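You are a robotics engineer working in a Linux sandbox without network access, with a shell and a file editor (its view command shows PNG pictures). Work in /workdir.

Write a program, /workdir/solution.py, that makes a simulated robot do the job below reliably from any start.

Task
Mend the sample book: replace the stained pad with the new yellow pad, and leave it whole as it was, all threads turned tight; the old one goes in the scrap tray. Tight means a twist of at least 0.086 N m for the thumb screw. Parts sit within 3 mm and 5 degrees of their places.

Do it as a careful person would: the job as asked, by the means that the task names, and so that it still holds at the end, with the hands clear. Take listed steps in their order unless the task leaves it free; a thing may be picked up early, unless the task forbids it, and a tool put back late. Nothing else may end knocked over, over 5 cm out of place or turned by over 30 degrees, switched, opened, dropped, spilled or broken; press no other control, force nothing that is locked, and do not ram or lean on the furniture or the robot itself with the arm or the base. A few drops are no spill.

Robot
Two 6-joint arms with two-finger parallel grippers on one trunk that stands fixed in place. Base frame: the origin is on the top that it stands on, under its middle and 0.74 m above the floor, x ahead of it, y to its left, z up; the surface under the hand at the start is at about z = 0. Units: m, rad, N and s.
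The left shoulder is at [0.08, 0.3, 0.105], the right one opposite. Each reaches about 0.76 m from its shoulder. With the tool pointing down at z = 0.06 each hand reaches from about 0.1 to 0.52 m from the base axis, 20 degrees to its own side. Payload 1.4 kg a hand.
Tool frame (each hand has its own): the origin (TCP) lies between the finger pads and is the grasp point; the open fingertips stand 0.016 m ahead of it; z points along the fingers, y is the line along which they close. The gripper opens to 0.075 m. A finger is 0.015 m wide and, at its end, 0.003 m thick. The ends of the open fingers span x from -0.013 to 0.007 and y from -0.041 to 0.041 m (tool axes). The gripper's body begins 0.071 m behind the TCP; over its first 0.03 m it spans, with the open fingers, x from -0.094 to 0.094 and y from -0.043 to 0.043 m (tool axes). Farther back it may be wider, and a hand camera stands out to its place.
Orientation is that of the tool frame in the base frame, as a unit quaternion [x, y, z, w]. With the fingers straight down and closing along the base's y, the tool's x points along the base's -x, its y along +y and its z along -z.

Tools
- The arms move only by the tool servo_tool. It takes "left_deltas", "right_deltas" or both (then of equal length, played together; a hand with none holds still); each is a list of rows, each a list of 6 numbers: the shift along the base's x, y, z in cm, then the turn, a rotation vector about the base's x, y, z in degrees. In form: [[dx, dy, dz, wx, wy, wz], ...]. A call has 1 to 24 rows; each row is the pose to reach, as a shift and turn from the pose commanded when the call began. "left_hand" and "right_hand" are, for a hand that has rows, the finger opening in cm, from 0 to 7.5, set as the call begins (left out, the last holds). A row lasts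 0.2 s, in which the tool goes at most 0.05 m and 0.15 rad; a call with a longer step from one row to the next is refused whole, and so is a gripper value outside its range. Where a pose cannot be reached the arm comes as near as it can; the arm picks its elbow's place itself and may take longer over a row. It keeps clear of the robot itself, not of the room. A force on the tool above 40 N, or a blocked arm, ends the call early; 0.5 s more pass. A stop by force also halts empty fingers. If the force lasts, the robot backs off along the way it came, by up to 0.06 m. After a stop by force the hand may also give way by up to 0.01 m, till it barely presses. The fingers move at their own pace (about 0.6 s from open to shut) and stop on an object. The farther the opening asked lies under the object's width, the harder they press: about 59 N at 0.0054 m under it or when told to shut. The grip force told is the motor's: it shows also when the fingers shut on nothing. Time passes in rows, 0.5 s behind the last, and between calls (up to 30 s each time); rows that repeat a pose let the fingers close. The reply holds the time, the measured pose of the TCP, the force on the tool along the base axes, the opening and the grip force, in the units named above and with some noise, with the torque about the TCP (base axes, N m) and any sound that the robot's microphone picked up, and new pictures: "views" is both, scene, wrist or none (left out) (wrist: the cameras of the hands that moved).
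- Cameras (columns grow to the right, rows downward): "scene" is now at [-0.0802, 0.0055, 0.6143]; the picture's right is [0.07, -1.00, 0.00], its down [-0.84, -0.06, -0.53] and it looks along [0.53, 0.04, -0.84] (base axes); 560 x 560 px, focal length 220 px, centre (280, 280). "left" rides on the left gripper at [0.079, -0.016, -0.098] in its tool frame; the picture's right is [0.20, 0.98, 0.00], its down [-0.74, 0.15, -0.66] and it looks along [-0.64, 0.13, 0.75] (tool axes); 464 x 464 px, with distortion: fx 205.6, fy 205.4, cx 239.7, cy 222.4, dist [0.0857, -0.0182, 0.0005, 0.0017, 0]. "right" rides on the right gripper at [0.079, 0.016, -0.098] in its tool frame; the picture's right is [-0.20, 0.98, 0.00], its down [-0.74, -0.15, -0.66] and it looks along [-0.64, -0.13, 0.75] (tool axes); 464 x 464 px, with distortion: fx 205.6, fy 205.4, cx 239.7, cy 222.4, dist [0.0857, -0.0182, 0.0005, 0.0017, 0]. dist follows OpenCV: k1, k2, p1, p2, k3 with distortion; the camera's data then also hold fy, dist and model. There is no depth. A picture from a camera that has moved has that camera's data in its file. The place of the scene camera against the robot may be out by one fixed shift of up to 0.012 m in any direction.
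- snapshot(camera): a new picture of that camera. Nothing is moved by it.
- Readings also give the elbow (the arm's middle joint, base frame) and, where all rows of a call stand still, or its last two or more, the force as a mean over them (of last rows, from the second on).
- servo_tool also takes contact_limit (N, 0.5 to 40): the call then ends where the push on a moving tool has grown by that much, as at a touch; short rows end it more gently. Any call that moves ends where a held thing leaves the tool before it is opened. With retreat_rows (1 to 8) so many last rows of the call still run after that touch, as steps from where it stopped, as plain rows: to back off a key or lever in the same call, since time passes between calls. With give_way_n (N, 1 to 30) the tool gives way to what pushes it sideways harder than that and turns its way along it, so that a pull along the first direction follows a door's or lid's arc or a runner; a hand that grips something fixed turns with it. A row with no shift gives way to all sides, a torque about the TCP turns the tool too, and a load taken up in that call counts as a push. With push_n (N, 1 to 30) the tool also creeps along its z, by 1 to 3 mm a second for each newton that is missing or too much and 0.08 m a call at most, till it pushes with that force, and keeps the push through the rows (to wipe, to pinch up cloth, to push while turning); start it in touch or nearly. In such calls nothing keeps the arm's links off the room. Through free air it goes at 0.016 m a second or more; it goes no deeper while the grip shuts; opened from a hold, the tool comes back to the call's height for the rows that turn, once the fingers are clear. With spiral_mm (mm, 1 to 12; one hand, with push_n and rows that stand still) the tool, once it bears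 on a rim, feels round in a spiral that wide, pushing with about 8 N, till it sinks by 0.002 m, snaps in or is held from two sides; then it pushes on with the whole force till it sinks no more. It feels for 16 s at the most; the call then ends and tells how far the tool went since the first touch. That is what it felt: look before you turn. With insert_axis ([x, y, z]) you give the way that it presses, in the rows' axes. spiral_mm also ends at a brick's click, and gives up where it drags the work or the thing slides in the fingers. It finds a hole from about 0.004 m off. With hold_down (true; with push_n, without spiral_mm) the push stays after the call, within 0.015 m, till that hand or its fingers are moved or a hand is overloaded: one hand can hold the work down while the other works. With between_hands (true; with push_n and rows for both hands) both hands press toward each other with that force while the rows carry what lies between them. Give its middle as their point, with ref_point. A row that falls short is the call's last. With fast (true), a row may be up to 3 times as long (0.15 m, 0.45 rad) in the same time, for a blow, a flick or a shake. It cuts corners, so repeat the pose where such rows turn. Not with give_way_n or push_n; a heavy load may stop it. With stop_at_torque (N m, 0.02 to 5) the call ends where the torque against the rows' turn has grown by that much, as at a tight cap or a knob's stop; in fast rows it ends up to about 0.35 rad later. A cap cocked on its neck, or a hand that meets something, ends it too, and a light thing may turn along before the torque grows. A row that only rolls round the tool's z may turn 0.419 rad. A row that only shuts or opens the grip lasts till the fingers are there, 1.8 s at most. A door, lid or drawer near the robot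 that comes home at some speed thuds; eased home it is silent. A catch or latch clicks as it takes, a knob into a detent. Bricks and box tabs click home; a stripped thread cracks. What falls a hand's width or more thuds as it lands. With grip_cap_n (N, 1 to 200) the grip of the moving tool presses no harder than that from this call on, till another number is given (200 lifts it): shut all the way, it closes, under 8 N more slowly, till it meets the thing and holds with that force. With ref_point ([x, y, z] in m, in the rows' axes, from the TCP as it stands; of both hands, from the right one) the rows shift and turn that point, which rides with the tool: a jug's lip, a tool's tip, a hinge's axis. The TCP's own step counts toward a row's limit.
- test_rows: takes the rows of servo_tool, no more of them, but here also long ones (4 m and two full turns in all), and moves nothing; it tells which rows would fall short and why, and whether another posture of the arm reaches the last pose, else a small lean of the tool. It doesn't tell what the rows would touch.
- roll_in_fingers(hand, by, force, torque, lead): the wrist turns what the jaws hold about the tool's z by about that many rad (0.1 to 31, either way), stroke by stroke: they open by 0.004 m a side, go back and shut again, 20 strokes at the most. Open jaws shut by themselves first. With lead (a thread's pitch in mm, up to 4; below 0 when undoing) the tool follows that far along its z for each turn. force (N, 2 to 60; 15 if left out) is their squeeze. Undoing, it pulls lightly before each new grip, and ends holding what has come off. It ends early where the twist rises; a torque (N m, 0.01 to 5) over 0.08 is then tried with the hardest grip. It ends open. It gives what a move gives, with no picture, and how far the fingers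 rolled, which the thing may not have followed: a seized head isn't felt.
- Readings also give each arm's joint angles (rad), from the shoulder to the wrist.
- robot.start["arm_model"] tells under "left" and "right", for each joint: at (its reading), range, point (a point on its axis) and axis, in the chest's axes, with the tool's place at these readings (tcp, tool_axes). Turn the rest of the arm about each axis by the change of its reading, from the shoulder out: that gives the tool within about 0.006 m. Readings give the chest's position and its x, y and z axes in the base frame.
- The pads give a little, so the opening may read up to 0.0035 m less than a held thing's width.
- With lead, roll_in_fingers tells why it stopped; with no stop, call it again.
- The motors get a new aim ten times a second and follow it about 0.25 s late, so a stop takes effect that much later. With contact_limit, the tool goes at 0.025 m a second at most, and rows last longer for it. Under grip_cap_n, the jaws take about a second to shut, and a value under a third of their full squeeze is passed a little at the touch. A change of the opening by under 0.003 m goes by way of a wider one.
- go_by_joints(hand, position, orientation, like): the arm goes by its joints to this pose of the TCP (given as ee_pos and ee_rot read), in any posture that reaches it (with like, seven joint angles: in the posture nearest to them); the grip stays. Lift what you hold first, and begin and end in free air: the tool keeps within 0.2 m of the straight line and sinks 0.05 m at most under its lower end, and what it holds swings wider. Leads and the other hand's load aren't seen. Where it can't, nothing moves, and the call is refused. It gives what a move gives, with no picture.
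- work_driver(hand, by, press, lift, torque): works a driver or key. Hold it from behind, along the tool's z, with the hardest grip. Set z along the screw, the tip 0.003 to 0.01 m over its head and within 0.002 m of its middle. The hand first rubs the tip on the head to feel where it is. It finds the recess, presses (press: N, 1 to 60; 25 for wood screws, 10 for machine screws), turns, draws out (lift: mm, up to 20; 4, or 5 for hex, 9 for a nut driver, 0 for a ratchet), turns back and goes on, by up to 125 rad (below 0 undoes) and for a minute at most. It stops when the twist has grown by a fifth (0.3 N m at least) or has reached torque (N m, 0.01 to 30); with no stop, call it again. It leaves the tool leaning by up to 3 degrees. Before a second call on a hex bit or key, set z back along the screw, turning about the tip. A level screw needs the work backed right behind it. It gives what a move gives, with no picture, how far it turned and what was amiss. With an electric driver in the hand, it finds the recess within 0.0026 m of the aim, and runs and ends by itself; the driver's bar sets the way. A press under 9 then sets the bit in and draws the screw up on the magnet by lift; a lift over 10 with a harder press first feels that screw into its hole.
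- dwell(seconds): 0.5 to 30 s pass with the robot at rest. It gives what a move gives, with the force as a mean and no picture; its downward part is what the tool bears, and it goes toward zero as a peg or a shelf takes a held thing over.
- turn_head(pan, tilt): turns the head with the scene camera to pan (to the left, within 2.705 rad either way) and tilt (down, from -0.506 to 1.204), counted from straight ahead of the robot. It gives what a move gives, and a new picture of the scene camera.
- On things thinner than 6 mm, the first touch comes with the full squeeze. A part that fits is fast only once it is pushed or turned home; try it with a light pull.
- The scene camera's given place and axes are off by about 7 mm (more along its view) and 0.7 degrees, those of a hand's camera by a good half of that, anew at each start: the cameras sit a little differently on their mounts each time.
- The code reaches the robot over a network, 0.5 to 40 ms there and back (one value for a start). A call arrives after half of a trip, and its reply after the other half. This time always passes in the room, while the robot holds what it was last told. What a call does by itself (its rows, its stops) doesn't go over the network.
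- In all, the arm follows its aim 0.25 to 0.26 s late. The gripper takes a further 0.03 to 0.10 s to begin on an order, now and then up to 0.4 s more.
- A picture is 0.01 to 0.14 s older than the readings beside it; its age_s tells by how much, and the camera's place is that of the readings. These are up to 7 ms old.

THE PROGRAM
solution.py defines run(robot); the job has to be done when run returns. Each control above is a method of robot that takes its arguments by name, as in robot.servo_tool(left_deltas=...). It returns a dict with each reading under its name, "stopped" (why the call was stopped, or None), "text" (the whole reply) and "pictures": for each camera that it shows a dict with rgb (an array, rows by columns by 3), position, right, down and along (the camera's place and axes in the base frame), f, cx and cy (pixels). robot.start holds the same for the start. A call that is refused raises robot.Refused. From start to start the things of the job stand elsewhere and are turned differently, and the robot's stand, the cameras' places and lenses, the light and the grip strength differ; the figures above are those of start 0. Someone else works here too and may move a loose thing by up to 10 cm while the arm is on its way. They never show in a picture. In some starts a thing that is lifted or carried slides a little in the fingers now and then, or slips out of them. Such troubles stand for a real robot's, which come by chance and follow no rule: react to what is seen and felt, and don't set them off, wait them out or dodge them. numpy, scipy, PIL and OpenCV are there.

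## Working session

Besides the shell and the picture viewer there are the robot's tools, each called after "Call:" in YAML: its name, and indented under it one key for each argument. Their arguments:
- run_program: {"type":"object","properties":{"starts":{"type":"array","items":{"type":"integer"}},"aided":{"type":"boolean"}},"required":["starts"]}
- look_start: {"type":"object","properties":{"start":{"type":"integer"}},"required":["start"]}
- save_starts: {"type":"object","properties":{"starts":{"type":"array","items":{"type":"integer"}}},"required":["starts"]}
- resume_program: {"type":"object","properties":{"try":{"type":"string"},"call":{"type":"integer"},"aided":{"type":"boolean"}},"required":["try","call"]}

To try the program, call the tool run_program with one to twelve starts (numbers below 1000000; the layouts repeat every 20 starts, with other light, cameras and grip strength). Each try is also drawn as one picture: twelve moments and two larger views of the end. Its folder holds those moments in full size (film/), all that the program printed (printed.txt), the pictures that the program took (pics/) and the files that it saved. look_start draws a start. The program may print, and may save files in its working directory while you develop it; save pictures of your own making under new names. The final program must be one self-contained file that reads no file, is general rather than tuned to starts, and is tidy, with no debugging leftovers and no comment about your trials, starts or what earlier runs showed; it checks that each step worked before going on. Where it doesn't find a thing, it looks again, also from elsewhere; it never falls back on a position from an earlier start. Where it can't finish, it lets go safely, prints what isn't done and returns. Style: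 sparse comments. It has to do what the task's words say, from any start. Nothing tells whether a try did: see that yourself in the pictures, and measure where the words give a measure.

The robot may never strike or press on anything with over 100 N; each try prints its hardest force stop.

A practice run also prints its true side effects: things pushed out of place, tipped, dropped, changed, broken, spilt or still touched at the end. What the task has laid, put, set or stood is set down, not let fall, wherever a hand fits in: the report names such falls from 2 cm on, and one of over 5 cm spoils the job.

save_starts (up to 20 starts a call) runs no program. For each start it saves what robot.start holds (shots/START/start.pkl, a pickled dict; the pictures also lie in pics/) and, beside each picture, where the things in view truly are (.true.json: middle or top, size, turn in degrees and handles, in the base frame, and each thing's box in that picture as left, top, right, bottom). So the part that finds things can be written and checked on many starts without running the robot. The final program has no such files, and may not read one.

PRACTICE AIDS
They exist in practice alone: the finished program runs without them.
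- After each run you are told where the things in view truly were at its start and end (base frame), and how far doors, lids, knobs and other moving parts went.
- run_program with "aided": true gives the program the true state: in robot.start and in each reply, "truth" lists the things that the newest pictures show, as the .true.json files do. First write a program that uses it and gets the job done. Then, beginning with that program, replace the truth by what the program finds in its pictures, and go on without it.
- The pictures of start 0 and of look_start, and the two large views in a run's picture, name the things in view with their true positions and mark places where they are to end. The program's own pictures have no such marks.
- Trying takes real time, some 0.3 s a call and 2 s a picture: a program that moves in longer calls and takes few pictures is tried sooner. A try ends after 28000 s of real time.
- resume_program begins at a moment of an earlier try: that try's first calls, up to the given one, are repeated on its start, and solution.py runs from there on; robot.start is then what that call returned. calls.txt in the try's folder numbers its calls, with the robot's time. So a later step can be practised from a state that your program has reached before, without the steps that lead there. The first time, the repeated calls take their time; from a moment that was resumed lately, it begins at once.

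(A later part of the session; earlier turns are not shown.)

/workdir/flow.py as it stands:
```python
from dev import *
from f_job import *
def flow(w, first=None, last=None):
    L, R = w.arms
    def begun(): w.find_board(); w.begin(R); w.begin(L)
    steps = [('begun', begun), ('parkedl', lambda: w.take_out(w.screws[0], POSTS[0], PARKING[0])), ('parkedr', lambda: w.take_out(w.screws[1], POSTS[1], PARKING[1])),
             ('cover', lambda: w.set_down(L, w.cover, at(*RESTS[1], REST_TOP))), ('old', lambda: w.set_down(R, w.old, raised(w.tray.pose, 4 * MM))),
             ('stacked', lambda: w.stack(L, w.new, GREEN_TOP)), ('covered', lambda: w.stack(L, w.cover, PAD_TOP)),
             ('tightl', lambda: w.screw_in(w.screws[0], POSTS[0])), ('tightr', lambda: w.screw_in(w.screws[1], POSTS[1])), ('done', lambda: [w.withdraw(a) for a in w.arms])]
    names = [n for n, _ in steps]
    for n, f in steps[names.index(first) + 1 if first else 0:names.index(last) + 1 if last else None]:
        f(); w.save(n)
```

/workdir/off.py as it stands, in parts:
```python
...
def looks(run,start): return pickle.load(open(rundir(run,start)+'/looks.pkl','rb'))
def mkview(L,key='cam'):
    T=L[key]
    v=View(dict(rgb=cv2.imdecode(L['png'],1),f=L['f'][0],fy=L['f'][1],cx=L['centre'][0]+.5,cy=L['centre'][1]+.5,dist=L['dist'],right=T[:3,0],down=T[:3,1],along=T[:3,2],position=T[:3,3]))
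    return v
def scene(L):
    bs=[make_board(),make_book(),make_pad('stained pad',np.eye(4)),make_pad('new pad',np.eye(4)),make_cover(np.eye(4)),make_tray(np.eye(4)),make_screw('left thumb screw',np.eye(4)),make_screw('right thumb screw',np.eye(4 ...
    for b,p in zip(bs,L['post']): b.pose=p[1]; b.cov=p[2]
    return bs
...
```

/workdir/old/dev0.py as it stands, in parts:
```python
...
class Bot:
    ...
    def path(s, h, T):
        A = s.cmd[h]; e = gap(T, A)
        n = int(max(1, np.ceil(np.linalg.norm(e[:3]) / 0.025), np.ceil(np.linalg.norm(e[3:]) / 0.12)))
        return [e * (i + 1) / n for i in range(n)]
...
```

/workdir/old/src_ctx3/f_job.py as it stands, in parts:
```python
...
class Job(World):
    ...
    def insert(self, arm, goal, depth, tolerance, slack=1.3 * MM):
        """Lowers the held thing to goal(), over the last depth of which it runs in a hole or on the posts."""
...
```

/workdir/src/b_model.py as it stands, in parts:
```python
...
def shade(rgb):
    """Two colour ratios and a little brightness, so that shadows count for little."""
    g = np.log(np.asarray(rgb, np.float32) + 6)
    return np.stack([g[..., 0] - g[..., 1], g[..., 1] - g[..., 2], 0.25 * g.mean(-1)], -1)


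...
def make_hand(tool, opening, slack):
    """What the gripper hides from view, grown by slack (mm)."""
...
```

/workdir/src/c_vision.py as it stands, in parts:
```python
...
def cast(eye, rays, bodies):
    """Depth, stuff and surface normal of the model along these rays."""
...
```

```bash
cd /workdir && cat src/e_world.py
```

```text
from d_arm import *
# ---------------------------------------------------------------- keeping track

STILL = spread([0.2, 0.2, 0], [0, 0, 0.12])
JOSTLED = spread([0.7, 0.7, 0], [0, 0, 0.4])
SHIFTED = spread([3, 3, 0], [0, 0, 3])
ASKEW = spread([2, 2, 3], [3, 3, 2])
SUNK = spread([0.2, 0.2, 3], [1, 1, 0])


class World:
    def __init__(self, robot):
        self.robot, self.luck = robot, np.random.default_rng(0)
        self.board, self.book = make_board(), make_book()
        self.old, self.new = make_pad('stained pad', at(0, 0, GREEN_TOP)), make_pad('new pad', at(*RESTS[0], REST_TOP))
        self.cover, self.tray = make_cover(at(0, 0, PAD_TOP)), make_tray(at(-55, -225, BOARD_TOP))
        self.screws = [make_screw(f'{side} thumb screw', at(x, y, COVER_TOP))
                       for side, (x, y) in zip(('left', 'right'), POSTS)]
        self.things = [self.old, self.new, self.cover, self.tray, *self.screws]
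        self.bodies = [self.board, self.book, *self.things]
        for thing in (self.old, self.cover, *self.screws):
            self.seat(thing, thing.pose)
        self.base, self.jostled = np.eye(4), True
        self.arms = [Arm(self, 'left'), Arm(self, 'right')]
        self.left, self.right = self.arms

    def call(self, control, **arguments):
        reply = getattr(self.robot, control)(**arguments)
        if 'left_ee_pos' in reply:
            for arm in self.arms:
                arm.read(reply)
                if arm.held:
                    arm.held.pose = arm.tool @ arm.grip
        return reply

    def find_board(self):
        picture = self.robot.start['pictures']['scene']
        for pan, dip in ((0, 1), (0.4, 0.9), (-0.4, 0.9), (None, None)):
            view = View(picture)
            found = sweep(view, [], self.bodies, [at(310, 0, 0, a * DEG) for a in range(-20, 21, 4)], grid(130, 250, 6))
            if found:
                view.pose = inv(found[0][1]) @ view.told
                fit(view, spread(np.array([12, 12, 7]), np.array([0.7, 0.7, 3])), self.bodies, self.bodies)
                if self.board.seen > 0.45:
                    where, eye = view.told @ inv(view.pose), view.told[:3, 3]
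                    ray = where[:3, 3] - eye
                    self.base = inv(frame(rot(UP * heading(where)), eye - ray * eye[2] / ray[2]))
                    return
            if pan is not None:
                picture = self.call('turn_head', pan=pan, tilt=dip)['pictures']['scene']
        raise Trouble('the work board was not found')

    def calibrate(self, arm, picture):
        """Adds a picture of the empty fingers to those from which the camera's mount is found."""
        view = View(picture)
        arm.shots.append((view, arm.opening))
        arm.finger_mount, share = find_mount(arm.shots, inv(arm.told) @ view.told)
        return share

    def seat(self, thing, pose):
        """Notes that a thing sits on the book's posts, at this pose in the book."""
        thing.holder, thing.seat, thing.pose = self.book, pose, self.book.pose @ pose

    def look(self, arm, loose=None, empty=False):
        """Takes a picture with the hand's camera and updates the arm, its load, the book and the loose things.

        loose gives the covariance of each body that may be off its place; empty also finds the camera's mount."""
        picture = self.call('snapshot', camera=arm.name)['pictures'][arm.name]
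        if empty:
            self.calibrate(arm, picture)
        view = View(picture)
        view.pose, G = arm.camera()
        cov, wider = (G @ c @ G.T + 1e-10 * np.eye(6) for c in (arm.cov, arm.unsettled()))
        hand = make_hand(arm.tool, arm.opening, 1.2)
        hands = [hand] + [make_hand(other.tool, other.opening, 8) for other in self.arms if other is not arm]
        hidden = arm.held in (self.new, self.cover, self.old)
        self.book.cov = (None, STILL, JOSTLED)[1 + self.jostled - hidden]
        for thing in self.things:
            thing.cov = JOSTLED
            if thing.holder is self.book:
                thing.pose, thing.cov = self.book.pose @ thing.seat, STILL
        riding = [hand]
        if arm.held:
            arm.held.pose = arm.tool @ arm.grip
            arm.held.cov = spread([1.5, 0.3, 1], [0.5, 2, 0.5], arm.tool[:3, :3]) if hidden else None
            riding.append(arm.held)
        for body, doubt in (loose or {}).items():
            body.cov = doubt
        doubt = 2.5 * np.sqrt(np.trace(cov[3:, 3:]) / 3 + np.trace(cov[:3, :3]) / 0.12)
        swing = min(doubt, 0.2) if doubt > 0.035 else 0
        ways = [(0, cov, 0, NEAR), (1, cov, swing, WIDE), (4, wider, 0, FAR)]
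        if best_fit(view, self.bodies + hands, self.bodies, riding, ways) == 2:
            arm.cov = arm.unsettled()
        arm.learn(view.pose, view.cov)
        if arm.held:
            arm.grip = arm.mount @ inv(view.pose) @ arm.held.pose
        self.jostled = False
        return view
```

```bash
cd /workdir && cat src/f_job.py; echo ------; cat src/flow.py; echo -----; cat src/dev.py; echo ----; cat stub.py
```

```text
from e_world import *
# ---------------------------------------------------------------- the job

CLEAR = 92 * MM             # height of the TCP at which the empty fingers pass over everything
CARRY = 54 * MM             # height of the underside of a carried thing
HOLD = 21.5 * MM            # of the TCP over the collar of a gripped screw
PITCH, THREAD, FIRST_TURN = 0.7 * MM, 6, 100 * DEG
SQUEEZE = 26                # N; the fingers slip on a screw's head at about 0.011 N m for each newton
TIGHT = 0.12                # N m over the wrist's own friction
ROUGH, FINE = (1.2, 1.2, 2, 2, 2, 4), (0.3, 0.3, 1.5, 1.5, 1.5, 0.2)


def within(A, B, tolerance):
    return (np.abs(gap(A, B)) < np.array(tolerance) * np.repeat([MM, DEG], 3)).all()


def screw_grip(screw, yaw):
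    return frame(pointing(yaw), screw.pose[:3, 3] + UP * HOLD)


def flat_grip(side, lean, low):
    """The tool in the frame of a pad or cover, gripping across it with the fingertips low over its underside."""
    R = pointing(side * np.pi / 2, lean)
    tips = np.array([[5 * MM, 0, TIP], [-8 * MM, 0, TIP]]) @ R.T
    return frame(R, [0, -(R @ [-3 * MM, 0, 12 * MM])[1], low - tips[:, 2].min()])


def align(a, b):
    """The smallest rotation that takes the direction a to b."""
    axis = np.cross(a, b)
    return rot(axis / (np.linalg.norm(axis) + 1e-12) * np.arctan2(np.linalg.norm(axis), np.dot(a, b)))


class Job(World):
    def travel(self, arm, T, height=CLEAR, **options):
        """Goes up to this height, across, and down to T."""
        arm.rise(height - 3 * MM - arm.tool[2, 3], 0.01)
        arm.glide(raised(T, max(height - T[2, 3], 0)), 0.025, **options)
        if T[2, 3] < height:
            arm.glide(T, 0.01)

    def withdraw(self, arm):
        if not arm.away:
            home = carry(self.base, np.array([0.27, arm.side * 0.35, 0.13]))
            self.travel(arm, frame(pointing(heading(self.base)), home), 0.105)
            arm.away = True

    def use(self, arm):
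        """Clears the way for this arm."""
        self.withdraw(self.right if arm is self.left else self.left)
        arm.away = False
        return arm

    def begin(self, arm):
        """Finds the mount of the hand's camera and the arm's errors, on the way to the book."""
        self.use(arm)
        self.calibrate(arm, self.robot.start['pictures'][arm.name])
        self.look(arm)
        for x, y, z, yaw in ((0, 190, 120, 20), (-20, 130, 110, 70), (0, 90, 110, 30)):
            arm.glide(frame(pointing(-arm.side * yaw * DEG), np.array([x, arm.side * y, z]) * MM))
            self.look(arm, empty=True)

    # ------------------------------------------------------------ gripping

    def close_on(self, arm, thing, pose, tolerance, loose=None):
        """Brings the open fingers to pose(), which may change with each look, and shuts them on the thing."""
        for _ in range(4):
            self.look(arm, loose)
            if within(pose(), arm.tool, 1.5 * np.array(tolerance)):
                break
            if arm.trim(pose(), tolerance) and tolerance is ROUGH:
                break
        arm.fingers(0, grip_cap_n=SQUEEZE)
        self.jostled = thing.holder is self.book
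        if not -3.5 * MM < arm.opening - thing.width < 1.5 * MM:
            raise Trouble(f'the {thing.name} is not between the fingers')

    def hold(self, arm, thing):
        """Notes that the thing now rides in the fingers, which have centred it."""
        grip, middle = inv(arm.tool) @ thing.pose, UP * thing.height / 2
        if thing in self.screws:
            R = align(grip[:3, 2], grip[:3, 2] * [1, 0, 1]) @ grip[:3, :3]
        else:
            R = align(grip[:3, 0], grip[:3, 0] * [0, 1, 0]) @ grip[:3, :3]
        arm.held, arm.grip, thing.holder = thing, frame(R, carry(grip, middle) * [1, 0, 1] - R @ middle), None

    def let_go(self, arm, room=12 * MM):
        if arm.held:
            arm.play([arm.q])
        arm.fingers(arm.opening + room)
        arm.held = None

    def offer(self, arm, goal, depth, tolerance, attempt):
        """Aims the held thing at goal(), over the last depth of which it runs in a hole or on the posts, and lowers it
        till it is in or bears on the rim. Each attempt aims a little differently. Returns the height that is left."""
        thing = arm.held
        ends = np.array([(0, 0, -SHANK)] if thing in self.screws else [(x, y, 0) for x, y in POSTS]) * MM
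        key, hover = frame(p=ends.mean(0)), (5 if thing in self.screws else 3) * MM
        height = lambda: (carry(thing.pose, ends) - carry(goal(), ends))[:, 2].max()
        shift = np.r_[np.cos(2.4 * attempt), np.sin(2.4 * attempt), 0] * 0.4 * MM * np.sqrt(max(attempt - 0.5, 0))
        arm.rise(depth + hover - height(), 0.003)
        for _ in range(5):
            self.look(arm)
            tool, J, _ = arm.model(arm.q)
            way = (lever((thing.pose @ key)[:3, 3] - tool[:3, 3]) @ J)[:3, 1]
            above = frame(p=shift + UP * depth + way / way[2] * hover) @ goal() @ key
            if within(above, thing.pose @ key, 1.3 * np.array(tolerance)):
                break
            if not within(above, thing.pose @ key, (4, 4, 4, 4, 4, 8)):
                arm.glide(raised(above, MM) @ inv(arm.grip @ key), 0.004)
            arm.trim(above, tolerance, arm.grip @ key)
        self.debug('above', thing, goal())
        if not within(above, thing.pose @ key, (4, 4, 4, 5, 5, 20)):
            raise Trouble(f'the {thing.name} could not be brought over its place')
        arm.press(height() - depth + min(depth, 4 * MM) + 3 * MM)
        self.jostled = True
        self.debug('pressed', thing, goal())
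        if 2 * MM < height() < depth - MM:
            arm.glide(raised(goal(), -2 * MM) @ inv(arm.grip), 0.002)
        self.look(arm)
        self.debug('down', thing, goal())
        return height()

    # ------------------------------------------------------------ screws

    def swing_room(self, arm, post):
        """The yaws between which the hand can turn about a post."""
        top = at(*post, COVER_TOP + 5)[:3, 3] + UP * HOLD
        yaws = arm.bearing(top) + np.arange(-100, 101, 10) * DEG
        good = np.r_[0, [arm.margin(frame(pointing(yaw), top)) > 0.04 for yaw in yaws], 0]
        runs = np.flatnonzero(np.diff(good)).reshape(-1, 2)
        if not len(runs):
            return 0., 0.
        first, last = runs[np.diff(runs).argmax()]
        return yaws[first], yaws[last - 1]

    def arm_for(self, post):
        return self.use(max(self.arms, key=lambda arm: np.diff(self.swing_room(arm, post))[0] + 0.15 * arm.side))

    def swing(self, arm, centre, start, end, rise, step, aside=0.):
        """Turns the hand about the upright through centre, which lies aside along the tool's x."""
        path = [arm.q]
        for t in np.linspace(0, 1, int(abs(end - start) / step) + 3)[1:]:
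            T = frame(pointing(start + t * (end - start)), centre + UP * rise * t) @ frame(p=[-aside, 0, 0])
            path.append(arm.eased(T, path[-1], 0.02))
        arm.follow(path[1:], fast=True)
        arm.bias += 0.25 * (path[-1] - arm.q).clip(-0.015, 0.015) * (arm.opening > 0.03)

    def regrip(self, arm, screw, yaw, tolerance=ROUGH):
        """Swings the open hand round the screw to this yaw and grips it."""
        now = arm.bearing(screw.pose[:3, 3])
        now += (heading(arm.tool) - now) % (2 * np.pi) - np.pi
        if arm.opening < 0.03:
            self.let_go(arm, 16 * MM)
        self.swing(arm, screw.pose[:3, 3] + UP * (HOLD + 2 * MM), now, yaw, -2 * MM, 0.3)
        self.close_on(arm, screw, lambda: screw_grip(screw, yaw), tolerance)

    def turn(self, arm, screw, start, end):
        rise, grip = PITCH * (end - start) / (2 * np.pi), inv(arm.tool) @ screw.pose
        self.swing(arm, screw.pose[:3, 3] + UP * (grip[2, 3] - 2 * MM), start, end, rise, 0.22, grip[0, 3])
        height = np.clip(screw.seat[2, 3] + rise - COVER_TOP * MM, 0, PITCH * THREAD)
        self.seat(screw, raised(screw.seat, COVER_TOP * MM + height - screw.seat[2, 3]))

    def unscrew(self, arm, screw, post):
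        """Turns the screw out, and ends holding it clear of the cover."""
        low, high = self.swing_room(arm, post)
        self.travel(arm, raised(screw_grip(screw, low), 22 * MM), opening=0.04)
        self.look(arm)
        arm.glide(screw_grip(screw, low), 0.008)
        # the strokes without a test end short of the thread's end, so the screw is never left loose in the post
        safe = 2 * np.pi * (THREAD - (screw.seat[2, 3] - COVER_TOP * MM) / PITCH) - 30 * DEG
        count = int(np.ceil(safe / (high - low)))
        for _ in range(count):
            self.regrip(arm, screw, low)
            self.turn(arm, screw, low, low + safe / count)
        for _ in range(int(2 * np.pi * THREAD / (high - low))):
            self.regrip(arm, screw, low, (0.6, 0.6, 1.5, 1.5, 1.5, 4))
            self.turn(arm, screw, low, high)
            self.look(arm)
            self.hold(arm, screw)
            if not self.is_fast(arm, screw, screw.seat):
                return
        raise Trouble(f'the {screw.name} would not come out')

    def is_fast(self, arm, screw, seat):
        """Pulls lightly at the held screw. If the book follows, sets it back and lets go of the screw."""
        book, start = self.book.pose, arm.tool
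        arm.rise(3.8 * MM)
        self.look(arm, {self.book: ASKEW})
        follows = carry(self.book.pose, seat[:3, 3])[2] - seat[2, 3]
        lift = arm.tool[2, 3] - start[2, 3]
        self.debug(f'lifted {lift * 1000:.1f} follows {follows * 1000:.1f}', screw, book)
        self.book.pose = book
        if lift > 2 * MM and follows < 0.4 * lift:
            return False
        arm.press(lift + 2 * MM)
        self.let_go(arm, 16 * MM)
        self.seat(screw, seat)
        return True

    def parking_grip(self, arm, point):
        """The tool for a screw that stands at point: turned to reach well, and leaning no more than it must."""
        above = point + UP * (HOLD + (SHANK + 5) * MM)
        yaws = arm.bearing(point) + np.arange(60, 111, 5) * DEG
        for lean in np.arange(0, 13, 2) * DEG:
            outward = rot(rot(UP * arm.bearing(point)) @ [0, -lean, 0])
            margin, yaw = max((arm.margin(frame(outward @ pointing(yaw), above)), yaw) for yaw in yaws)
            if margin > 0.08:
                break
        return frame(outward @ pointing(yaw), point + outward @ UP * HOLD)

    def convey(self, arm, above):
        """Carries the held screw over the book's edge to the pose above."""
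        screw, height = arm.held, CARRY + SHANK * MM
        arm.rise(min(height - screw.pose[2, 3], 12 * MM))
        R = max(screw.pose, above, key=lambda pose: pose[0, 3])[:3, :3]
        way = frame(R, (screw.pose[:3, 3] + above[:3, 3]) / 2 * [1, 1, 0] + UP * height)
        arm.glide(way @ inv(arm.grip), 0.015)
        arm.glide(above @ inv(arm.grip), 0.01)

    def park(self, arm, screw, hole):
        mouth = at(*hole, BLOCK_TOP)[:3, 3]
        R = (self.parking_grip(arm, mouth) @ arm.grip)[:3, :3]
        goal = frame(R, mouth + R @ UP * SHANK * MM * 0.7 * [1, 1, 0])
        self.convey(arm, raised(goal, (SHANK + 6) * MM))
        if all(self.offer(arm, lambda: goal, SHANK * MM, (0.5, 0.5, 1.5, 3, 3, 10), 2 * k) > 5 * MM for k in range(8)):
            raise Trouble(f'the {screw.name} would not go into a hole of the block')
        self.let_go(arm, 16 * MM)
        screw.pose = at(*hole, BLOCK_TOP)
        arm.rise(15 * MM)
        self.look(arm, {screw: ASKEW})
        self.debug('parked', screw, at(*hole, BLOCK_TOP))
        screw.pose = at(*screw.pose[:2, 3] / MM, BLOCK_TOP)

    def take_out(self, screw, post, hole):
        arm = self.arm_for(post)
        self.unscrew(arm, screw, post)
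        self.save('out' + screw.name[0])
        self.park(arm, screw, hole)

    def pick_screw(self, arm, screw):
        self.travel(arm, raised(self.parking_grip(arm, screw.pose[:3, 3]), 12 * MM), opening=0.04)
        self.look(arm, {screw: SHIFTED})
        first = self.parking_grip(arm, screw.pose[:3, 3])
        arm.glide(first, 0.005)
        self.close_on(arm, screw, lambda: frame(first[:3, :3], screw.pose[:3, 3] - first[:3, 2] * HOLD),
                      (0.6, 0.6, 1, 1.5, 1.5, 4))
        self.look(arm)
        self.debug('gripped', screw, np.eye(4))
        self.hold(arm, screw)

    def screw_in(self, screw, post):
        """Takes a parked screw to its post and turns it tight."""
        arm = self.arm_for(post)
        low, high = self.swing_room(arm, post)
        self.pick_screw(arm, screw)
        seat = at(*post, COVER_TOP + PITCH * THREAD / MM, high + heading(frame(pointing(0.)) @ arm.grip))
        depth = (POST_TOP + SHANK) * MM - seat[2, 3]
        self.convey(arm, raised(self.book.pose @ seat, 10 * MM))
        self.save('over' + screw.name[0])
        for attempt in range(14):
            left = self.offer(arm, lambda: self.book.pose @ seat, depth, (0.3, 0.3, 1.5, 1.5, 1.5, 5), attempt)
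            arm.roll(-FIRST_TURN)
            self.look(arm)
            self.debug('turned', screw, self.book.pose @ seat)
            if self.is_fast(arm, screw, raised(seat, -PITCH / 4)):
                break
            arm.grip = inv(arm.tool) @ raised(screw.pose, -max(left - depth, 0))
            arm.rise(2 * MM)
            arm.roll(FIRST_TURN)
        else:
            raise Trouble(f'the {screw.name} would not take in its post')
        self.save('in' + screw.name[0])
        self.tighten(arm, screw, low, high)

    def tighten(self, arm, screw, low, high):
        """Runs the screw down in long strokes, then in short ones until the wrist feels it tight."""
        free = 2 * np.pi * THREAD - FIRST_TURN - 40 * DEG
        count = int(np.ceil(free / (high - low)))
        twists = []
        for _ in range(count):
            self.regrip(arm, screw, high)
            self.turn(arm, screw, high, high - free / count)
            twists.append(arm.twist)
            self.debug(f'twist {arm.twist}', screw, self.book.pose)
        yaw, felt = low, 0
        for _ in range(24):
            if yaw - 40 * DEG < low:
                yaw = high
                self.regrip(arm, screw, yaw)
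            self.turn(arm, screw, yaw, yaw - 40 * DEG)
            yaw -= 40 * DEG
            felt = felt + 1 if arm.twist > np.median(twists) + TIGHT else 0
            self.debug(f'short twist {arm.twist}', screw, self.book.pose)
            if felt == 2:
                break
        self.let_go(arm, 16 * MM)
        arm.rise(15 * MM)
        self.look(arm, {screw: SUNK})
        self.debug('tight', screw, self.book.pose)
        if felt < 2:
            raise Trouble(f'the {screw.name} did not turn tight')

    # ------------------------------------------------------------ pads and cover

    def plan_grip(self, arm, thing, goal):
        low = 3 * MM if thing is not self.cover else max(-3 * MM, (BOARD_TOP + 0.7) * MM - thing.pose[2, 3])
        for lean in np.arange(0, 28, 3) * DEG:
            for side in (-arm.side, arm.side):
                grip = flat_grip(side, lean, low)
                if all(arm.margin(raised(pose, height) @ grip) > 0.08
                       for pose in (thing.pose, goal) for height in (0, CARRY + 3 * MM - pose[2, 3])):
                    return grip
        raise Trouble(f'the {arm.name} hand has no grip on the {thing.name}')

    def pick(self, arm, thing, goal):
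        """Grips a pad or the cover so that it can be taken to goal, and lifts it."""
        loose = None if thing.holder else {thing: SHIFTED}
        grip = self.plan_grip(self.use(arm), thing, goal)
        self.travel(arm, raised(thing.pose @ grip, 22 * MM), opening=0.075)
        self.look(arm, loose)
        self.debug('found', thing, np.eye(4))
        if thing.seen < 0.3:
            raise Trouble(f'the {thing.name} is not in its place')
        arm.glide(thing.pose @ grip, 0.006)
        self.close_on(arm, thing, lambda: thing.pose @ grip, (0.7, 1.5, 0.9, 1.5, 1, 0.7), loose)
        self.look(arm, loose)
        self.hold(arm, thing)
        arm.rise(CARRY - thing.pose[2, 3], 0.003)
        self.jostled = True
        self.look(arm)
        self.debug('lifted', thing, np.eye(4))

    def bring(self, arm, goal, gap_left):
        """Carries the held thing level to gap_left over goal."""
        arm.glide(raised(goal, CARRY - goal[2, 3]) @ inv(arm.grip), 0.02)
        if goal[2, 3] + gap_left < CARRY - 8 * MM:
            self.look(arm)
            arm.glide(raised(goal, gap_left) @ inv(arm.grip), 0.006)

    def set_down(self, arm, thing, goal):
        self.pick(arm, thing, goal)
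        self.bring(arm, goal, 8 * MM)
        self.look(arm)
        arm.trim(raised(goal, 6 * MM), (1.5, 1.5, 3, 1, 1, 1), arm.grip)
        arm.glide(raised(goal, -2.5 * MM) @ inv(arm.grip), 0.002)
        self.look(arm)
        self.debug('down', thing, goal)
        self.let_go(arm, 10 * MM)
        arm.rise(25 * MM)
        self.look(arm, {thing: ASKEW})
        self.debug('set', thing, goal)
        thing.pose = at(*thing.pose[:2, 3] / MM, goal[2, 3] / MM, heading(thing.pose))

    def stack(self, arm, thing, height):
        """Threads a pad or the cover on the posts, down to this height."""
        seat, depth = at(0, 0, height), (POST_TOP - height) * MM
        if thing is self.new:
            self.travel(self.use(arm), raised(self.book.pose @ flat_grip(-arm.side, 0, 0), CLEAR - TIP))
            self.look(arm, {self.book: JOSTLED})
            self.look(arm)
        self.pick(arm, thing, self.book.pose @ seat)
        self.bring(arm, self.book.pose @ seat, depth + 3 * MM)
        self.save('over' + thing.name[0])
        if all(self.offer(arm, lambda: self.book.pose @ seat, depth, FINE, k) > min(depth / 2, 2.5 * MM) for k in range(14)):
            raise Trouble(f'the {thing.name} would not go on the posts')
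        self.let_go(arm)
        self.seat(thing, seat)
        arm.rise(20 * MM)
        self.look(arm, {thing: ASKEW})
        self.debug('stacked', thing, self.book.pose @ seat)
------
-----
----
import sys; sys.path.insert(0, '/workdir')
from flow import *
def run(robot):
    w = begin(Job, robot)
    guarded(w, lambda: flow(w))cat: src/flow.py: No such file or directory
cat: src/dev.py: No such file or directory
```

```bash
cd /workdir && for f in flow.py dev.py util.py off.py replay.py tmp/s.py tmp/e.py tmp/v.py tmp/ev.py; do echo "=== $f"; cat $f; done; ls runs; ls -la runs/021_start5 runs/021_start9 runs/021_start15; df -h /workdir
```

```text
=== flow.py
from dev import *
from f_job import *
def flow(w, first=None, last=None):
    L, R = w.arms
    def begun(): w.find_board(); w.begin(R); w.begin(L)
    steps = [('begun', begun), ('parkedl', lambda: w.take_out(w.screws[0], POSTS[0], PARKING[0])), ('parkedr', lambda: w.take_out(w.screws[1], POSTS[1], PARKING[1])),
             ('cover', lambda: w.set_down(L, w.cover, at(*RESTS[1], REST_TOP))), ('old', lambda: w.set_down(R, w.old, raised(w.tray.pose, 4 * MM))),
             ('stacked', lambda: w.stack(L, w.new, GREEN_TOP)), ('covered', lambda: w.stack(L, w.cover, PAD_TOP)),
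             ('tightl', lambda: w.screw_in(w.screws[0], POSTS[0])), ('tightr', lambda: w.screw_in(w.screws[1], POSTS[1])), ('done', lambda: [w.withdraw(a) for a in w.arms])]
    names = [n for n, _ in steps]
    for n, f in steps[names.index(first) + 1 if first else 0:names.index(last) + 1 if last else None]:
        f(); w.save(n)
=== dev.py
"""development wrapper: logs calls, fits and checkpoints"""
import sys, os, pickle, time
sys.path.insert(0, '/workdir'); sys.path.insert(0, '/workdir/src')
from util import *
class Rec:
    def __init__(s, robot):
        s._r = robot; s.start = robot.start; s.Refused = robot.Refused; s.n = 0; s.truth = robot.start.get('truth'); s.t = 0
        s.log = []; s.looks = []
    def __getattr__(s, name):
        if name.startswith('_'): raise AttributeError(name)
        def f(**kw):
            r = getattr(s._r, name)(**kw); s.n += 1; s.t = r.get('time_s', s.t)
            if r.get('truth'): s.truth = r['truth']
            s.log.append((s.n, name, kw, {k: v for k, v in r.items() if k != 'pictures'}))
            return r
        return f
def note(*a):
    with open('notes.txt', 'a') as f: print(*a, file=f)
def extra(r):
    return [l for l in r['text'].split('\n') if not any(l.startswith(p) for p in ('time_s', 'left_', 'right_', 'chest', 'head pan'))]
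def mixin(Base):
    class Dev(Base):
        def look(self, arm, *a, **kw):
            before = arm.tool; pre = [(b.pose, b.holder and b.holder.name) for b in self.bodies]; cam, G = arm.camera(); cc = G @ arm.cov @ G.T
            v = super().look(arm, *a, **kw); R = self.robot
            R.looks.append(dict(n=R.n, arm=arm.name, png=cv2.imencode('.png', v.rgb.astype(np.uint8))[1], f=v.f, centre=v.centre, dist=v.dist, cam0=cam, cov=cc, cam=v.pose, mount=arm.mount, finger_mount=arm.finger_mount, slack=arm.slack, error=arm.error, merits=v.merits,
                                tool=arm.tool, opening=arm.opening, held=arm.held and arm.held.name, pre=pre, post=[(b.name, b.pose, b.cov, b.shown, b.seen) for b in self.bodies],
                                truth=[self.true(b) for b in self.bodies] if self.origin is not None else None))
            os.makedirs('fit', exist_ok=True)
            cv2.imwrite(f'fit/{R.n:04d}.jpg', draw(v)[:680, :, ::-1], [1, 90])
            w = [b for b in self.bodies if b.cov is not None or b in (self.board, self.book)]
            note(R.n, 'look', arm.name[0], (arm.tool[:3, 3] * 1000).round(1), 'jump', (gap(arm.tool, before) * U).round(1), 'book', (gap(self.book.pose, np.eye(4)) * U)[[0, 1, 2, 5]].round(1), 'w%d' % np.argmax(v.merits), ' '.join('%s:%d/%.2f' % (b.name[:4], b.shown, b.seen) for b in w if b.shown))
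            return v
        def true(self, body):
            """true pose numbers in the board frame"""
            T = self.robot.truth or []
            name = {'new pad': 'yellow pad', 'cover': 'titled cover', 'book': 'back cover', 'work board': 'grey work board'}.get(body.name, 'thumb screw' if 'screw' in body.name else body.name)
            c = [t for t in T if t['name'] == name and 'centre' in t]
            if not c: return None
            t = min(c, key=lambda t: np.linalg.norm(np.array(t['centre']) - self.origin - body.pose[:3, 3]))
            return ((np.array(t['centre']) - self.origin) * 1000).round().astype(int).tolist(), t['yaw'] + 90, t['tilt']
        def tell(self, body):
            mid = body.pose @ [0, 0, .0025 if 'screw' in body.name else body.height / 2, 1]
            note(self.robot.n, body.name, 'est', mid[:3] * 1000, (Rotation.from_matrix(body.pose[:3, :3]).as_rotvec() * U[3:]).round(1), 'true', self.true(body))
        def debug(self, tag, thing, goal):
            note(self.robot.n, tag, gap(thing.pose, goal) * U, 'true', self.true(thing))
        def save(self, tag):
            R = self.robot; self.ncalls = R.n; self.robot = None; shots = [a.shots for a in self.arms]
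            for a in self.arms: a.shots = []
            cls = self.__class__; self.__class__ = Base
            pickle.dump(self, open(f'state_{tag}.pkl', 'wb'))
            self.__class__ = cls; self.robot = R
            for a, s in zip(self.arms, shots): a.shots = s
            note(R.n, 'CHECKPOINT', tag, 't=%.0f' % R.t)
    return Dev
from scipy.spatial.transform import Rotation
from a_geometry import gap
def begin(Base, robot, state=None):
    R = Rec(robot); Dev = mixin(Base)
    if state:
        w = pickle.load(open(state, 'rb')); w.__class__ = Dev; w.robot = R; R.n = getattr(w, 'ncalls', 190)
    else:
        pickle.dump(R.start, open('start.pkl', 'wb')); w = Dev(R)
        w.origin = np.array([t for t in R.truth if t['name'] == 'back cover'][0]['centre']) * [1, 1, 0] if R.truth else None
    return w
def end(w):
    pickle.dump(w.robot.log, open('log.pkl', 'wb')); pickle.dump(w.robot.looks, open('looks.pkl', 'wb'))
def guarded(w, f):
    import traceback; t0 = time.time()
    try: f()
    except Exception as e: note(traceback.format_exc()); print('FAILED', repr(e)[:150])
    note('real', round(time.time() - t0), 'sim', w.robot.t); end(w)
def resume(Base, robot, *specs):
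    """specs: (run, start, tag); takes the one whose time matches"""
    import re
    def t(s): return [float(l.split('t=')[1]) for l in open(rundir(*s[:2]) + '/notes.txt') if f'CHECKPOINT {s[2]} ' in l][-1]
    s = min(specs, key=lambda s: abs(t(s) - robot.start['time_s']))
    w = begin(Base, robot, rundir(*s[:2]) + f'/state_{s[2]}.pkl'); note('resumed', s)
    return w, s[2]
=== util.py
import pickle, cv2, numpy as np, glob, sys
sys.path.insert(0,'/workdir/src')
np.set_printoptions(precision=2,suppress=True,linewidth=170)
U=np.repeat([1000,180/np.pi],3)
def rundir(run,start='*'): return glob.glob(f'/workdir/runs/{run:03d}_*start{start}')[0]
def load(run,start='*'): return pickle.load(open(rundir(run,start)+'/log.pkl','rb'))
def mont(ims, n, path='/workdir/tmp/a.png', s=1.0):
    ims=[cv2.resize(i,None,fx=s,fy=s,interpolation=cv2.INTER_CUBIC if s>1 else cv2.INTER_AREA) if s!=1 else i for i in ims]
    h=max(i.shape[0] for i in ims); w=max(i.shape[1] for i in ims)
    ims=[np.pad(i,((0,h-i.shape[0]),(0,w-i.shape[1]),(0,0))) for i in ims]
    while len(ims)%n: ims.append(np.zeros_like(ims[0]))
    cv2.imwrite(path,np.vstack([np.hstack(ims[i:i+n]) for i in range(0,len(ims),n)])[...,::-1])
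def draw(view, z=2):
    E=view.edges
    im = cv2.resize(view.rgb.astype(np.uint8), None, fx=z, fy=z, interpolation=cv2.INTER_CUBIC)
    for uv, f in zip(view.pixel(E['X']), E['found']):
        cv2.circle(im, tuple(np.round(((uv + .5) * z - .5) * 16).astype(int)), 12, (0, 255, 0) if f else (255, 0, 255), -1, cv2.LINE_AA, 4)
    return im
=== off.py
"""offline tools on recorded looks"""
import sys; sys.path.insert(0,'/workdir')
from util import *
from f_job import *
def looks(run,start): return pickle.load(open(rundir(run,start)+'/looks.pkl','rb'))
def mkview(L,key='cam'):
    T=L[key]
    v=View(dict(rgb=cv2.imdecode(L['png'],1),f=L['f'][0],fy=L['f'][1],cx=L['centre'][0]+.5,cy=L['centre'][1]+.5,dist=L['dist'],right=T[:3,0],down=T[:3,1],along=T[:3,2],position=T[:3,3]))
    return v
def scene(L):
    bs=[make_board(),make_book(),make_pad('stained pad',np.eye(4)),make_pad('new pad',np.eye(4)),make_cover(np.eye(4)),make_tray(np.eye(4)),make_screw('left thumb screw',np.eye(4)),make_screw('right thumb screw',np.eye(4))]
    for b,p in zip(bs,L['post']): b.pose=p[1]; b.cov=p[2]
    return bs
def wire(v,bodies,X,half,z,col=(0,255,255)):
    c=v.pixel(np.array(X)*MM); x0,y0=(c-half).astype(int)
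    im=cv2.warpAffine(v.rgb,np.array([[1/z,0,x0+.5/z-.5],[0,1/z,y0+.5/z-.5]]),(2*half*z,2*half*z),flags=cv2.INTER_CUBIC|cv2.WARP_INVERSE_MAP).clip(0,255).astype(np.uint8)
    for b in bodies:
        eye=carry(inv(b.pose),v.pose[:3,3])
        for s in b.solids:
            front=(s.planes[:,:3]@eye+s.planes[:,3]>0)[s.sides].any(1)
            for e in s.ends[front]:
                n=int(np.linalg.norm(e[1]-e[0])/.0015)+2
                if n>200: continue
                P=v.pixel(carry(b.pose,np.linspace(e[0],e[1],n)))
                for p in ((P-[x0,y0]+.5)*z-.5):
                    if 0<=p[0]<im.shape[1] and 0<=p[1]<im.shape[0]: cv2.circle(im,tuple(np.round(p*16).astype(int)),12,col,-1,cv2.LINE_AA,4)
    return im
=== replay.py
"""re-runs the estimator on a recorded run; compares held things with the truth"""
from off import *
import time
class Fake: pass
def replay(run,start,upto=9999,show=None,quiet=False):
    LK={L['n']:L for L in looks(run,start)}; log=load(run,start)
    r=Fake(); 
    try: r.start=pickle.load(open(rundir(run,start)+'/start.pkl','rb'))
    except FileNotFoundError: r.start=pickle.load(open(f'/workdir/shots/{start}/start.pkl','rb'))
    w=World(r); w.base=pickle.load(open(rundir(run,start)+'/state_begun.pkl','rb')).base
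    out=[]; views={}; byname={b.name:b for b in w.bodies}; last=None
    for n,name,kw,rep in log:
        if n>upto: break
        if 'left_ee_pos' in rep:
            for a in w.arms: a.read(rep)
        if n not in LK: continue
        L=LK[n]; a=getattr(w,L['arm']); a.finger_mount=L.get('finger_mount',L['mount'])
        if 'slack' in L: a.slack=L['slack']
        v=mkview(L); pic=dict(rgb=v.rgb,f=v.f[0],fy=v.f[1],cx=v.centre[0]+.5,cy=v.centre[1]+.5,dist=v.dist,right=[1,0,0],down=[0,1,0],along=[0,0,1],position=[0,0,0])
        w.call=lambda *x,**k: dict(pictures={a.name:pic})
        loose={}
        for i,(b,(pose,holder),post) in enumerate(zip(w.bodies,L['pre'],L['post'])):
            if i==0: continue
            if b.name==L['held']:
                if a.held is not b:
                    if last['post'][i][2] is None: b.pose=last['post'][i][1]
                    Job.hold(w,a,b); tool=a.tool
                    a.grip=inv(last_tool)@b.pose; g=a.grip; b.pose=tool@g; Job.hold(w,a,b)
                continue
            if a.held is b: a.held=None; b.pose=pose
            if i>1:
                if holder:
                    bk=L['pre'][1][0]; p=inv(bk)@pose
                    w.seat(b,at(*(POSTS[i-6] if i>5 else (0,0)),p[2,3]/MM if i>5 else (43 if i==4 else 34)))
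                else:
                    b.holder=None
                    if last is None or np.abs(pose-last['post'][i][1]).max()>1e-9: b.pose=pose
            if post[2] is not None and post[2][0,0]>(0.8*MM)**2 or (post[2] is not None and i>1 and not holder): loose[b]=post[2]
        w.jostled=L['post'][1][2][0,0]>(0.3*MM)**2
        before=a.tool; bk=w.book.pose; v=w.look(a,loose); last=L; last_tool=a.tool
        res=dict(error=a.error.copy(),n=n,arm=a.name,tool=a.tool,jump=gap(a.tool,before)*U,old=gap(a.tool,L['tool'])*U,seen={b.name:(b.shown,b.seen) for b in w.bodies if b.cov is not None or b is w.board},merits=v.merits,sd=np.sqrt(np.diag(v.cov))*U,book=gap(w.book.pose,np.eye(4))*U,tbook=L['truth'][1])
        if a.held:
            i=w.bodies.index(a.held); t=L['truth'][i]; b=a.held
            if t:
                f=lambda P:(P@[0,0,.0025 if 'screw' in b.name else b.height/2,1])[:3]*1000-t[0]
                res.update(held=b.name,err=f(b.pose),olderr=f(L['post'][i][1]))
        if w.book in loose: w.book.pose=bk
        out.append(res)
        if show and n in show: views[n]=draw(v)
    return out,views
def report(out,each=False):
    for nm in sorted({o['held'] for o in out if 'held' in o}):
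        e=np.array([o['err'] for o in out if o.get('held')==nm]); e0=np.array([o['olderr'] for o in out if o.get('held')==nm])
        print('%-18s n=%2d'%(nm,len(e)),'mean',e.mean(0),'rms',np.sqrt((e**2).mean(0)),'| old rms',np.sqrt((e0**2).mean(0)))
    for arm in ('left','right'):
        e=[o['error'] for o in out if o['arm']==arm][-1]; print(arm,'foot',e[FOOTING]*U,'sag',e[SAG],'bl',e[BACKLASH]*1000,'mount',e[MOUNT]*U)
    print('ways',np.bincount([np.argmax(o['merits']) for o in out]))
    j=np.array([o['jump'] for o in out[10:]]); print('jump rms',np.sqrt((j**2).mean(0)),'max',np.abs(j).max(0))
=== tmp/s.py
import sys,re,glob
run=int(sys.argv[1])
for d in sorted(glob.glob(f'/workdir/runs/{run:03d}_*'),key=lambda s:int(s.split('start')[-1])):
    row=[]; na=0; last=0
    for l in open(d+'/notes.txt'):
        if ' above ' in l: na+=1
        m=re.match(r'(\d+) CHECKPOINT (\w+)',l)
        if m:
            row.append(f'{m[2]}:{int(m[1])-last}'+(f'/{na}' if na else '')); na=0; last=int(m[1])
    print(d.split('start')[-1].rjust(3),' '.join(row), f'+{na}' if na else '')
=== tmp/e.py
import sys; sys.path.insert(0,'/workdir')
from off import *
import collections
run=int(sys.argv[1]); H=dict(zip(range(8),[0,0,4.5,4.5,2,0,2.5,2.5])); C=collections.defaultdict(list)
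for d in sorted(glob.glob(f'/workdir/runs/{run:03d}_*'),key=lambda s:int(s.split('start')[-1])):
    st=int(d.split('start')[-1]); LK=pickle.load(open(d+'/looks.pkl','rb')); prev=None; per=collections.defaultdict(list)
    for L in LK[8:]:
        names=[p[0] for p in L['post']]; tb=L['truth'][0]
        if not tb: continue
        off=np.array(tb[0])-[25,0,12]
        near=np.linalg.norm(L['tool'][:2,3])<.07
        if L['truth'][1] and near: per['book '+L['arm'][0]+' '+(L['held'] or '-')[-5:]].append(L['post'][1][1][:3,3]*1000-(np.array(L['truth'][1][0])-off)*[1,1,0])
        if L['held']:
            i=names.index(L['held']); t=L['truth'][i]
            if not t: continue
            true=np.array(t[0])-off; e=(L['post'][i][1]@[0,0,H[i]*MM,1])[:3]*1000-true
            per[L['held'][-5:]+' '+L['arm'][0]+(' book' if near else ' away')].append(e)
            rel=(inv(L['tool'])@np.r_[true*MM,1])[:3]*1000
            if prev and prev[0]==L['held'] and np.linalg.norm(rel-prev[1])>2.2: print(st,L['n'],'slide',L['held'],(rel-prev[1]).round(1),'tilt',t[2],'est err',e.round(1),'seen %.2f'%L['post'][i][4])
            prev=(L['held'],rel)
        else: prev=None
    for k,v in per.items(): C[k].append(np.mean(v,0))
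for k in sorted(C): v=np.array(C[k]); print(k.ljust(16),len(v),'mean',np.median(v,0),'sd',v.std(0))
=== tmp/v.py
import sys; sys.path.insert(0,'/workdir')
from off import *
ims=[]
for a in sys.argv[1:]:
    run,start,n=map(int,a.split(':'))
    LK=looks(run,start); L=min(LK,key=lambda L:abs(L['n']-n)); v=mkview(L); bs=scene(L)
    X=L['tool'][:3,3]*1000-[0,0,18]
    b=[b for b in bs if b.name==L['held']] or [min(bs[6:],key=lambda b:np.linalg.norm(b.pose[:3,3]*1000-X))]
    ims.append(wire(v,b,X,44,5)); print(L['n'],L['held'],(inv(L['tool'])@b[0].pose)[:3,3]*1000,L['truth'][bs.index(b[0])],b[0].pose[:3,3]*1000)
mont(ims,4)
=== tmp/ev.py
import sys; sys.path.insert(0,'/workdir')
from off import *
import time
ims=[]
for a in sys.argv[1:]:
    run,start,tag,i=a.split(':'); run,start,i=int(run),int(start),int(i)
    LK=looks(run,start)
    ns=[int(l.split()[0]) for l in open(rundir(run,start)+'/notes.txt') if f' {tag.rstrip("0123456789")} ' in l]
    n=ns[int(tag[-1])]; L=[L for L in LK if L['n']<=n][-1]; v=mkview(L); bs=scene(L)
    hand=make_hand(v.pose@inv(L['mount']),L['opening'],1.2); t=time.time()
    c=Clue(v,[b for b in bs if b is not bs[i]]+[hand],bs[i]); print(time.time()-t)
    p=c.proof; im=np.stack([(-p).clip(0,1)*120,p.clip(0,1)*255,~c.counts*90],-1).astype(np.uint8)
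    ims+=[v.rgb.astype(np.uint8),im]
mont(ims,6,s=0.65)
002_start1
003_start1
004_start1
005_start0
005_start3
005_start5
006_start2
007_start2
008_start1
009_start1
010_start1
011_start1
012_start1
013_start1
014_start1
015_start1
015_start7
016_start1
016_start7
017_start0
017_start1
017_start10
017_start11
017_start13
017_start15
017_start2
017_start3
017_start4
017_start5
017_start6
017_start7
018_start1
019_start6
020_start1
021_start1
021_start12
021_start13
021_start15
021_start3
021_start4
021_start5
021_start7
021_start8
021_start9
runs/021_start15:
total 35300
drwxr-xr-x  3 agent agent     4096 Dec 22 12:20 .
drwxr-xr-x 46 agent agent     4096 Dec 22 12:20 ..
-rw-r--r--  1 agent agent     7921 Jan  1  1970 calls.txt
-rw-r--r--  1 agent agent  1068120 Jan  1  1970 film.png
drwxr-xr-x  2 agent agent     4096 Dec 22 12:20 fit
-rw-r--r--  1 agent agent  1574435 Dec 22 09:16 log.pkl
-rw-r--r--  1 agent agent 22377666 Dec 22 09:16 looks.pkl
-rw-r--r--  1 agent agent    15336 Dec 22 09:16 notes.txt
-rw-r--r--  1 agent agent      148 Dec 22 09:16 printed.txt
-rw-r--r--  1 agent agent      136 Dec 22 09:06 solution.py
-rw-r--r--  1 agent agent  2239930 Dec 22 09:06 start.pkl
-rw-r--r--  1 agent agent  1261069 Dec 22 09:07 state_begun.pkl
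-rw-r--r--  1 agent agent  1261535 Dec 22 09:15 state_cover.pkl
-rw-r--r--  1 agent agent  1261690 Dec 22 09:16 state_old.pkl
-rw-r--r--  1 agent agent  1261542 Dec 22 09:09 state_outl.pkl
-rw-r--r--  1 agent agent  1261538 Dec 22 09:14 state_outr.pkl
-rw-r--r--  1 agent agent  1261542 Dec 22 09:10 state_parkedl.pkl
-rw-r--r--  1 agent agent  1261539 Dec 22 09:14 state_parkedr.pkl

runs/021_start5:
total 12700
drwxr-xr-x  3 agent agent    4096 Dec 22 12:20 .
drwxr-xr-x 46 agent agent    4096 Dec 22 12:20 ..
-rw-r--r--  1 agent agent    1850 Jan  1  1970 calls.txt
-rw-r--r--  1 agent agent 1114429 Jan  1  1970 film.png
drwxr-xr-x  2 agent agent    4096 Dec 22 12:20 fit
-rw-r--r--  1 agent agent  392272 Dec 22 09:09 log.pkl
-rw-r--r--  1 agent agent 6693201 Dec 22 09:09 looks.pkl
-rw-r--r--  1 agent agent    5355 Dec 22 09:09 notes.txt
-rw-r--r--  1 agent agent     147 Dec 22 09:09 printed.txt
-rw-r--r--  1 agent agent     136 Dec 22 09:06 solution.py
-rw-r--r--  1 agent agent 2239922 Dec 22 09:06 start.pkl
-rw-r--r--  1 agent agent 1261069 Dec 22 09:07 state_begun.pkl
-rw-r--r--  1 agent agent 1261542 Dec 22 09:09 state_outl.pkl

runs/021_start9:
total 35200
drwxr-xr-x  3 agent agent     4096 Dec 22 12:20 .
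drwxr-xr-x 46 agent agent     4096 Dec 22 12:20 ..
-rw-r--r--  1 agent agent     7000 Jan  1  1970 calls.txt
-rw-r--r--  1 agent agent  1073896 Jan  1  1970 film.png
drwxr-xr-x  2 agent agent     4096 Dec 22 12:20 fit
-rw-r--r--  1 agent agent  1380406 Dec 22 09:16 log.pkl
-rw-r--r--  1 agent agent 22461922 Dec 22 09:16 looks.pkl
-rw-r--r--  1 agent agent    15689 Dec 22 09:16 notes.txt
-rw-r--r--  1 agent agent      147 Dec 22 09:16 printed.txt
-rw-r--r--  1 agent agent      136 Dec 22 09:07 solution.py
-rw-r--r--  1 agent agent  2239927 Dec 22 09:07 start.pkl
-rw-r--r--  1 agent agent  1261069 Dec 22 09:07 state_begun.pkl
-rw-r--r--  1 agent agent  1261535 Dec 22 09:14 state_cover.pkl
-rw-r--r--  1 agent agent  1261690 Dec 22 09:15 state_old.pkl
-rw-r--r--  1 agent agent  1261542 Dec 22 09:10 state_outl.pkl
-rw-r--r--  1 agent agent  1261538 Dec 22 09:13 state_outr.pkl
-rw-r--r--  1 agent agent  1261542 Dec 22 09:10 state_parkedl.pkl
-rw-r--r--  1 agent agent  1261538 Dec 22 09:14 state_parkedr.pkl
Filesystem      Size  Used Avail Use% Mounted on
/dev/vda        252G  2.7G   79G   4% /
```

View /workdir/start0/pics/000_scene.png

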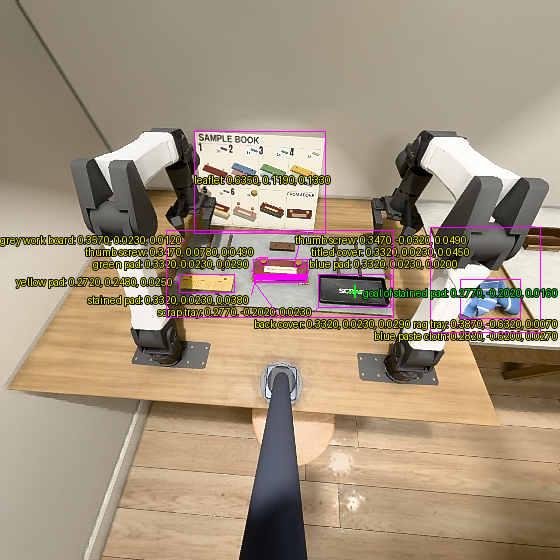

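```bash
cd /workdir && cp -r src old/src_ctx5 && cat > tmp/hist.py <<'EOF'
import sys; sys.path.insert(0,'/workdir')
from off import *
import collections
C=collections.defaultdict(list); names=list(COLOURS)
for run,start in [(17,s) for s in (0,1,2,3,4,5,6,7,10,11,15)]+[(21,5),(21,9),(21,15)]:
    LK=looks(run,start)
    for L in [L for L in LK[8:] if L['tool'][2,3]>0.055][::9]:
        v=mkview(L); bs=scene(L); hand=make_hand(v.pose@inv(L['mount']),L['opening'],3)
        uv=np.mgrid[:464:3,:464:3].transpose(1,2,0)[...,::-1].astype(float)
        d,st,f=cast(v.pose[:3,3],v.ray(uv),bs+[hand]); P=v.pose[:3,3]+v.ray(uv)*np.minimum(d,9)[...,None]
        got=v.shade[::3,::3]; ok=(np.abs(P[...,0]-.02)<.22)&(np.abs(P[...,1])<.4)&(d<.35)
        b=ok&(st==STUFF['board'])
        if b.sum()<300: continue
        g=got-np.median(got[b],0)+SHADES[STUFF['board']]
        for k,n in enumerate(names):
            m=cv2.erode((ok&(st==k)).astype(np.uint8),np.ones((3,3)))>0
            if m.sum()>15: C[n].append(g[m][np.random.randint(m.sum(),size=100)])
pickle.dump(dict(C),open('tmp/cols.pkl','wb'))
for n in C:
    a=np.vstack(C[n]); print(n.ljust(7),len(C[n]),'model',SHADES[STUFF[n]],*[' %d%%'%p+str(np.percentile(a,p,0)) for p in (3,20,50,80,97)])
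EOF
time python3 tmp/hist.py; tail -5 runs/021_start5/notes.txt; tail -4 runs/021_start5/calls.txt; grep -n "arm.roll\|FIRST_TURN" -r old/src_ctx3 old/src_ctx4 | head
```

```text
board   113 model [0.   0.01 1.29]  3%[-0.01  0.    0.95]  20%[-0.    0.01  1.15]  50%[-0.    0.01  1.29]  80%[0.01 0.04 1.31]  97%[0.12 0.29 1.33]
table   113 model [0.25 0.37 1.26]  3%[0.17 0.23 0.99]  20%[0.19 0.25 1.21]  50%[0.2  0.27 1.27]  80%[0.22 0.33 1.29]  97%[0.31 0.77 1.31]
wood    113 model [0.37 0.32 1.14]  3%[0.19 0.1  0.76]  20%[0.26 0.19 0.93]  50%[0.32 0.28 1.12]  80%[0.41 0.57 1.16]  97%[0.54 1.   1.22]
brass   98 model [0.23 1.02 1.2 ]  3%[0.05 0.12 0.8 ]  20%[0.21 0.86 0.85]  50%[0.25 1.48 1.05]  80%[0.32 2.01 1.22]  97%[0.42 2.22 1.35]
red     103 model [0.94 0.09 1.1 ]  3%[0.55 0.06 0.64]  20%[0.63 0.09 0.74]  50%[0.85 0.29 0.96]  80%[1.14 0.71 1.15]  97%[1.28 0.89 1.18]
label   92 model [0.02 0.09 1.36]  3%[-0.01  0.02  0.98]  20%[0.03 0.06 1.14]  50%[0.06 0.13 1.24]  80%[0.09 0.2  1.35]  97%[0.16 0.44 1.38]
yellow  75 model [0.19 0.74 1.27]  3%[0.06 0.25 0.94]  20%[0.13 0.37 1.08]  50%[0.2  0.96 1.16]  80%[0.24 1.38 1.31]  97%[0.32 2.   1.33]
hand    113 model [0.   0.   0.98]  3%[-0.01 -0.01  0.52]  20%[0.05 0.06 0.73]  50%[0.17 0.29 0.89]  80%[0.25 0.57 1.26]  97%[0.43 0.88 1.36]
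green   18 model [-0.64  0.73  1.07]  3%[-0.65  0.39  0.86]  20%[-0.57  1.09  0.88]  50%[-0.47  1.17  0.9 ]  80%[-0.42  1.26  0.92]  97%[-0.29  1.34  1.29]
blue    13 model [-0.52 -0.42  1.11]  3%[-1.12 -0.45  0.72]  20%[-1.01 -0.42  0.8 ]  50%[-0.87 -0.4   0.85]  80%[-0.77 -0.38  0.88]  97%[-0.2  -0.36  0.91]
tray    27 model [ 0.   -0.04  1.01]  3%[-0.05 -0.03  0.57]  20%[0.   0.   0.77]  50%[0.04 0.07 0.95]  80%[0.19 0.31 1.06]  97%[0.32 0.59 1.19]
  File "/workdir/src/d_arm.py", line 152, in play
    raise Trouble(f"the {self.name} arm was stopped: {reply['stopped']}")
d_arm.Trouble: the left arm was stopped: stopped in row 9 (left hand): the held thing left the tool; the commanded pose is now the measured one

real 184 sim 181.4
86 174.8 s snapshot
87 176.9 s servo_tool
88 178.8 s servo_tool
89 181.4 s servo_tool
real	0m9.058s
user	0m8.605s
sys	0m0.465s
```

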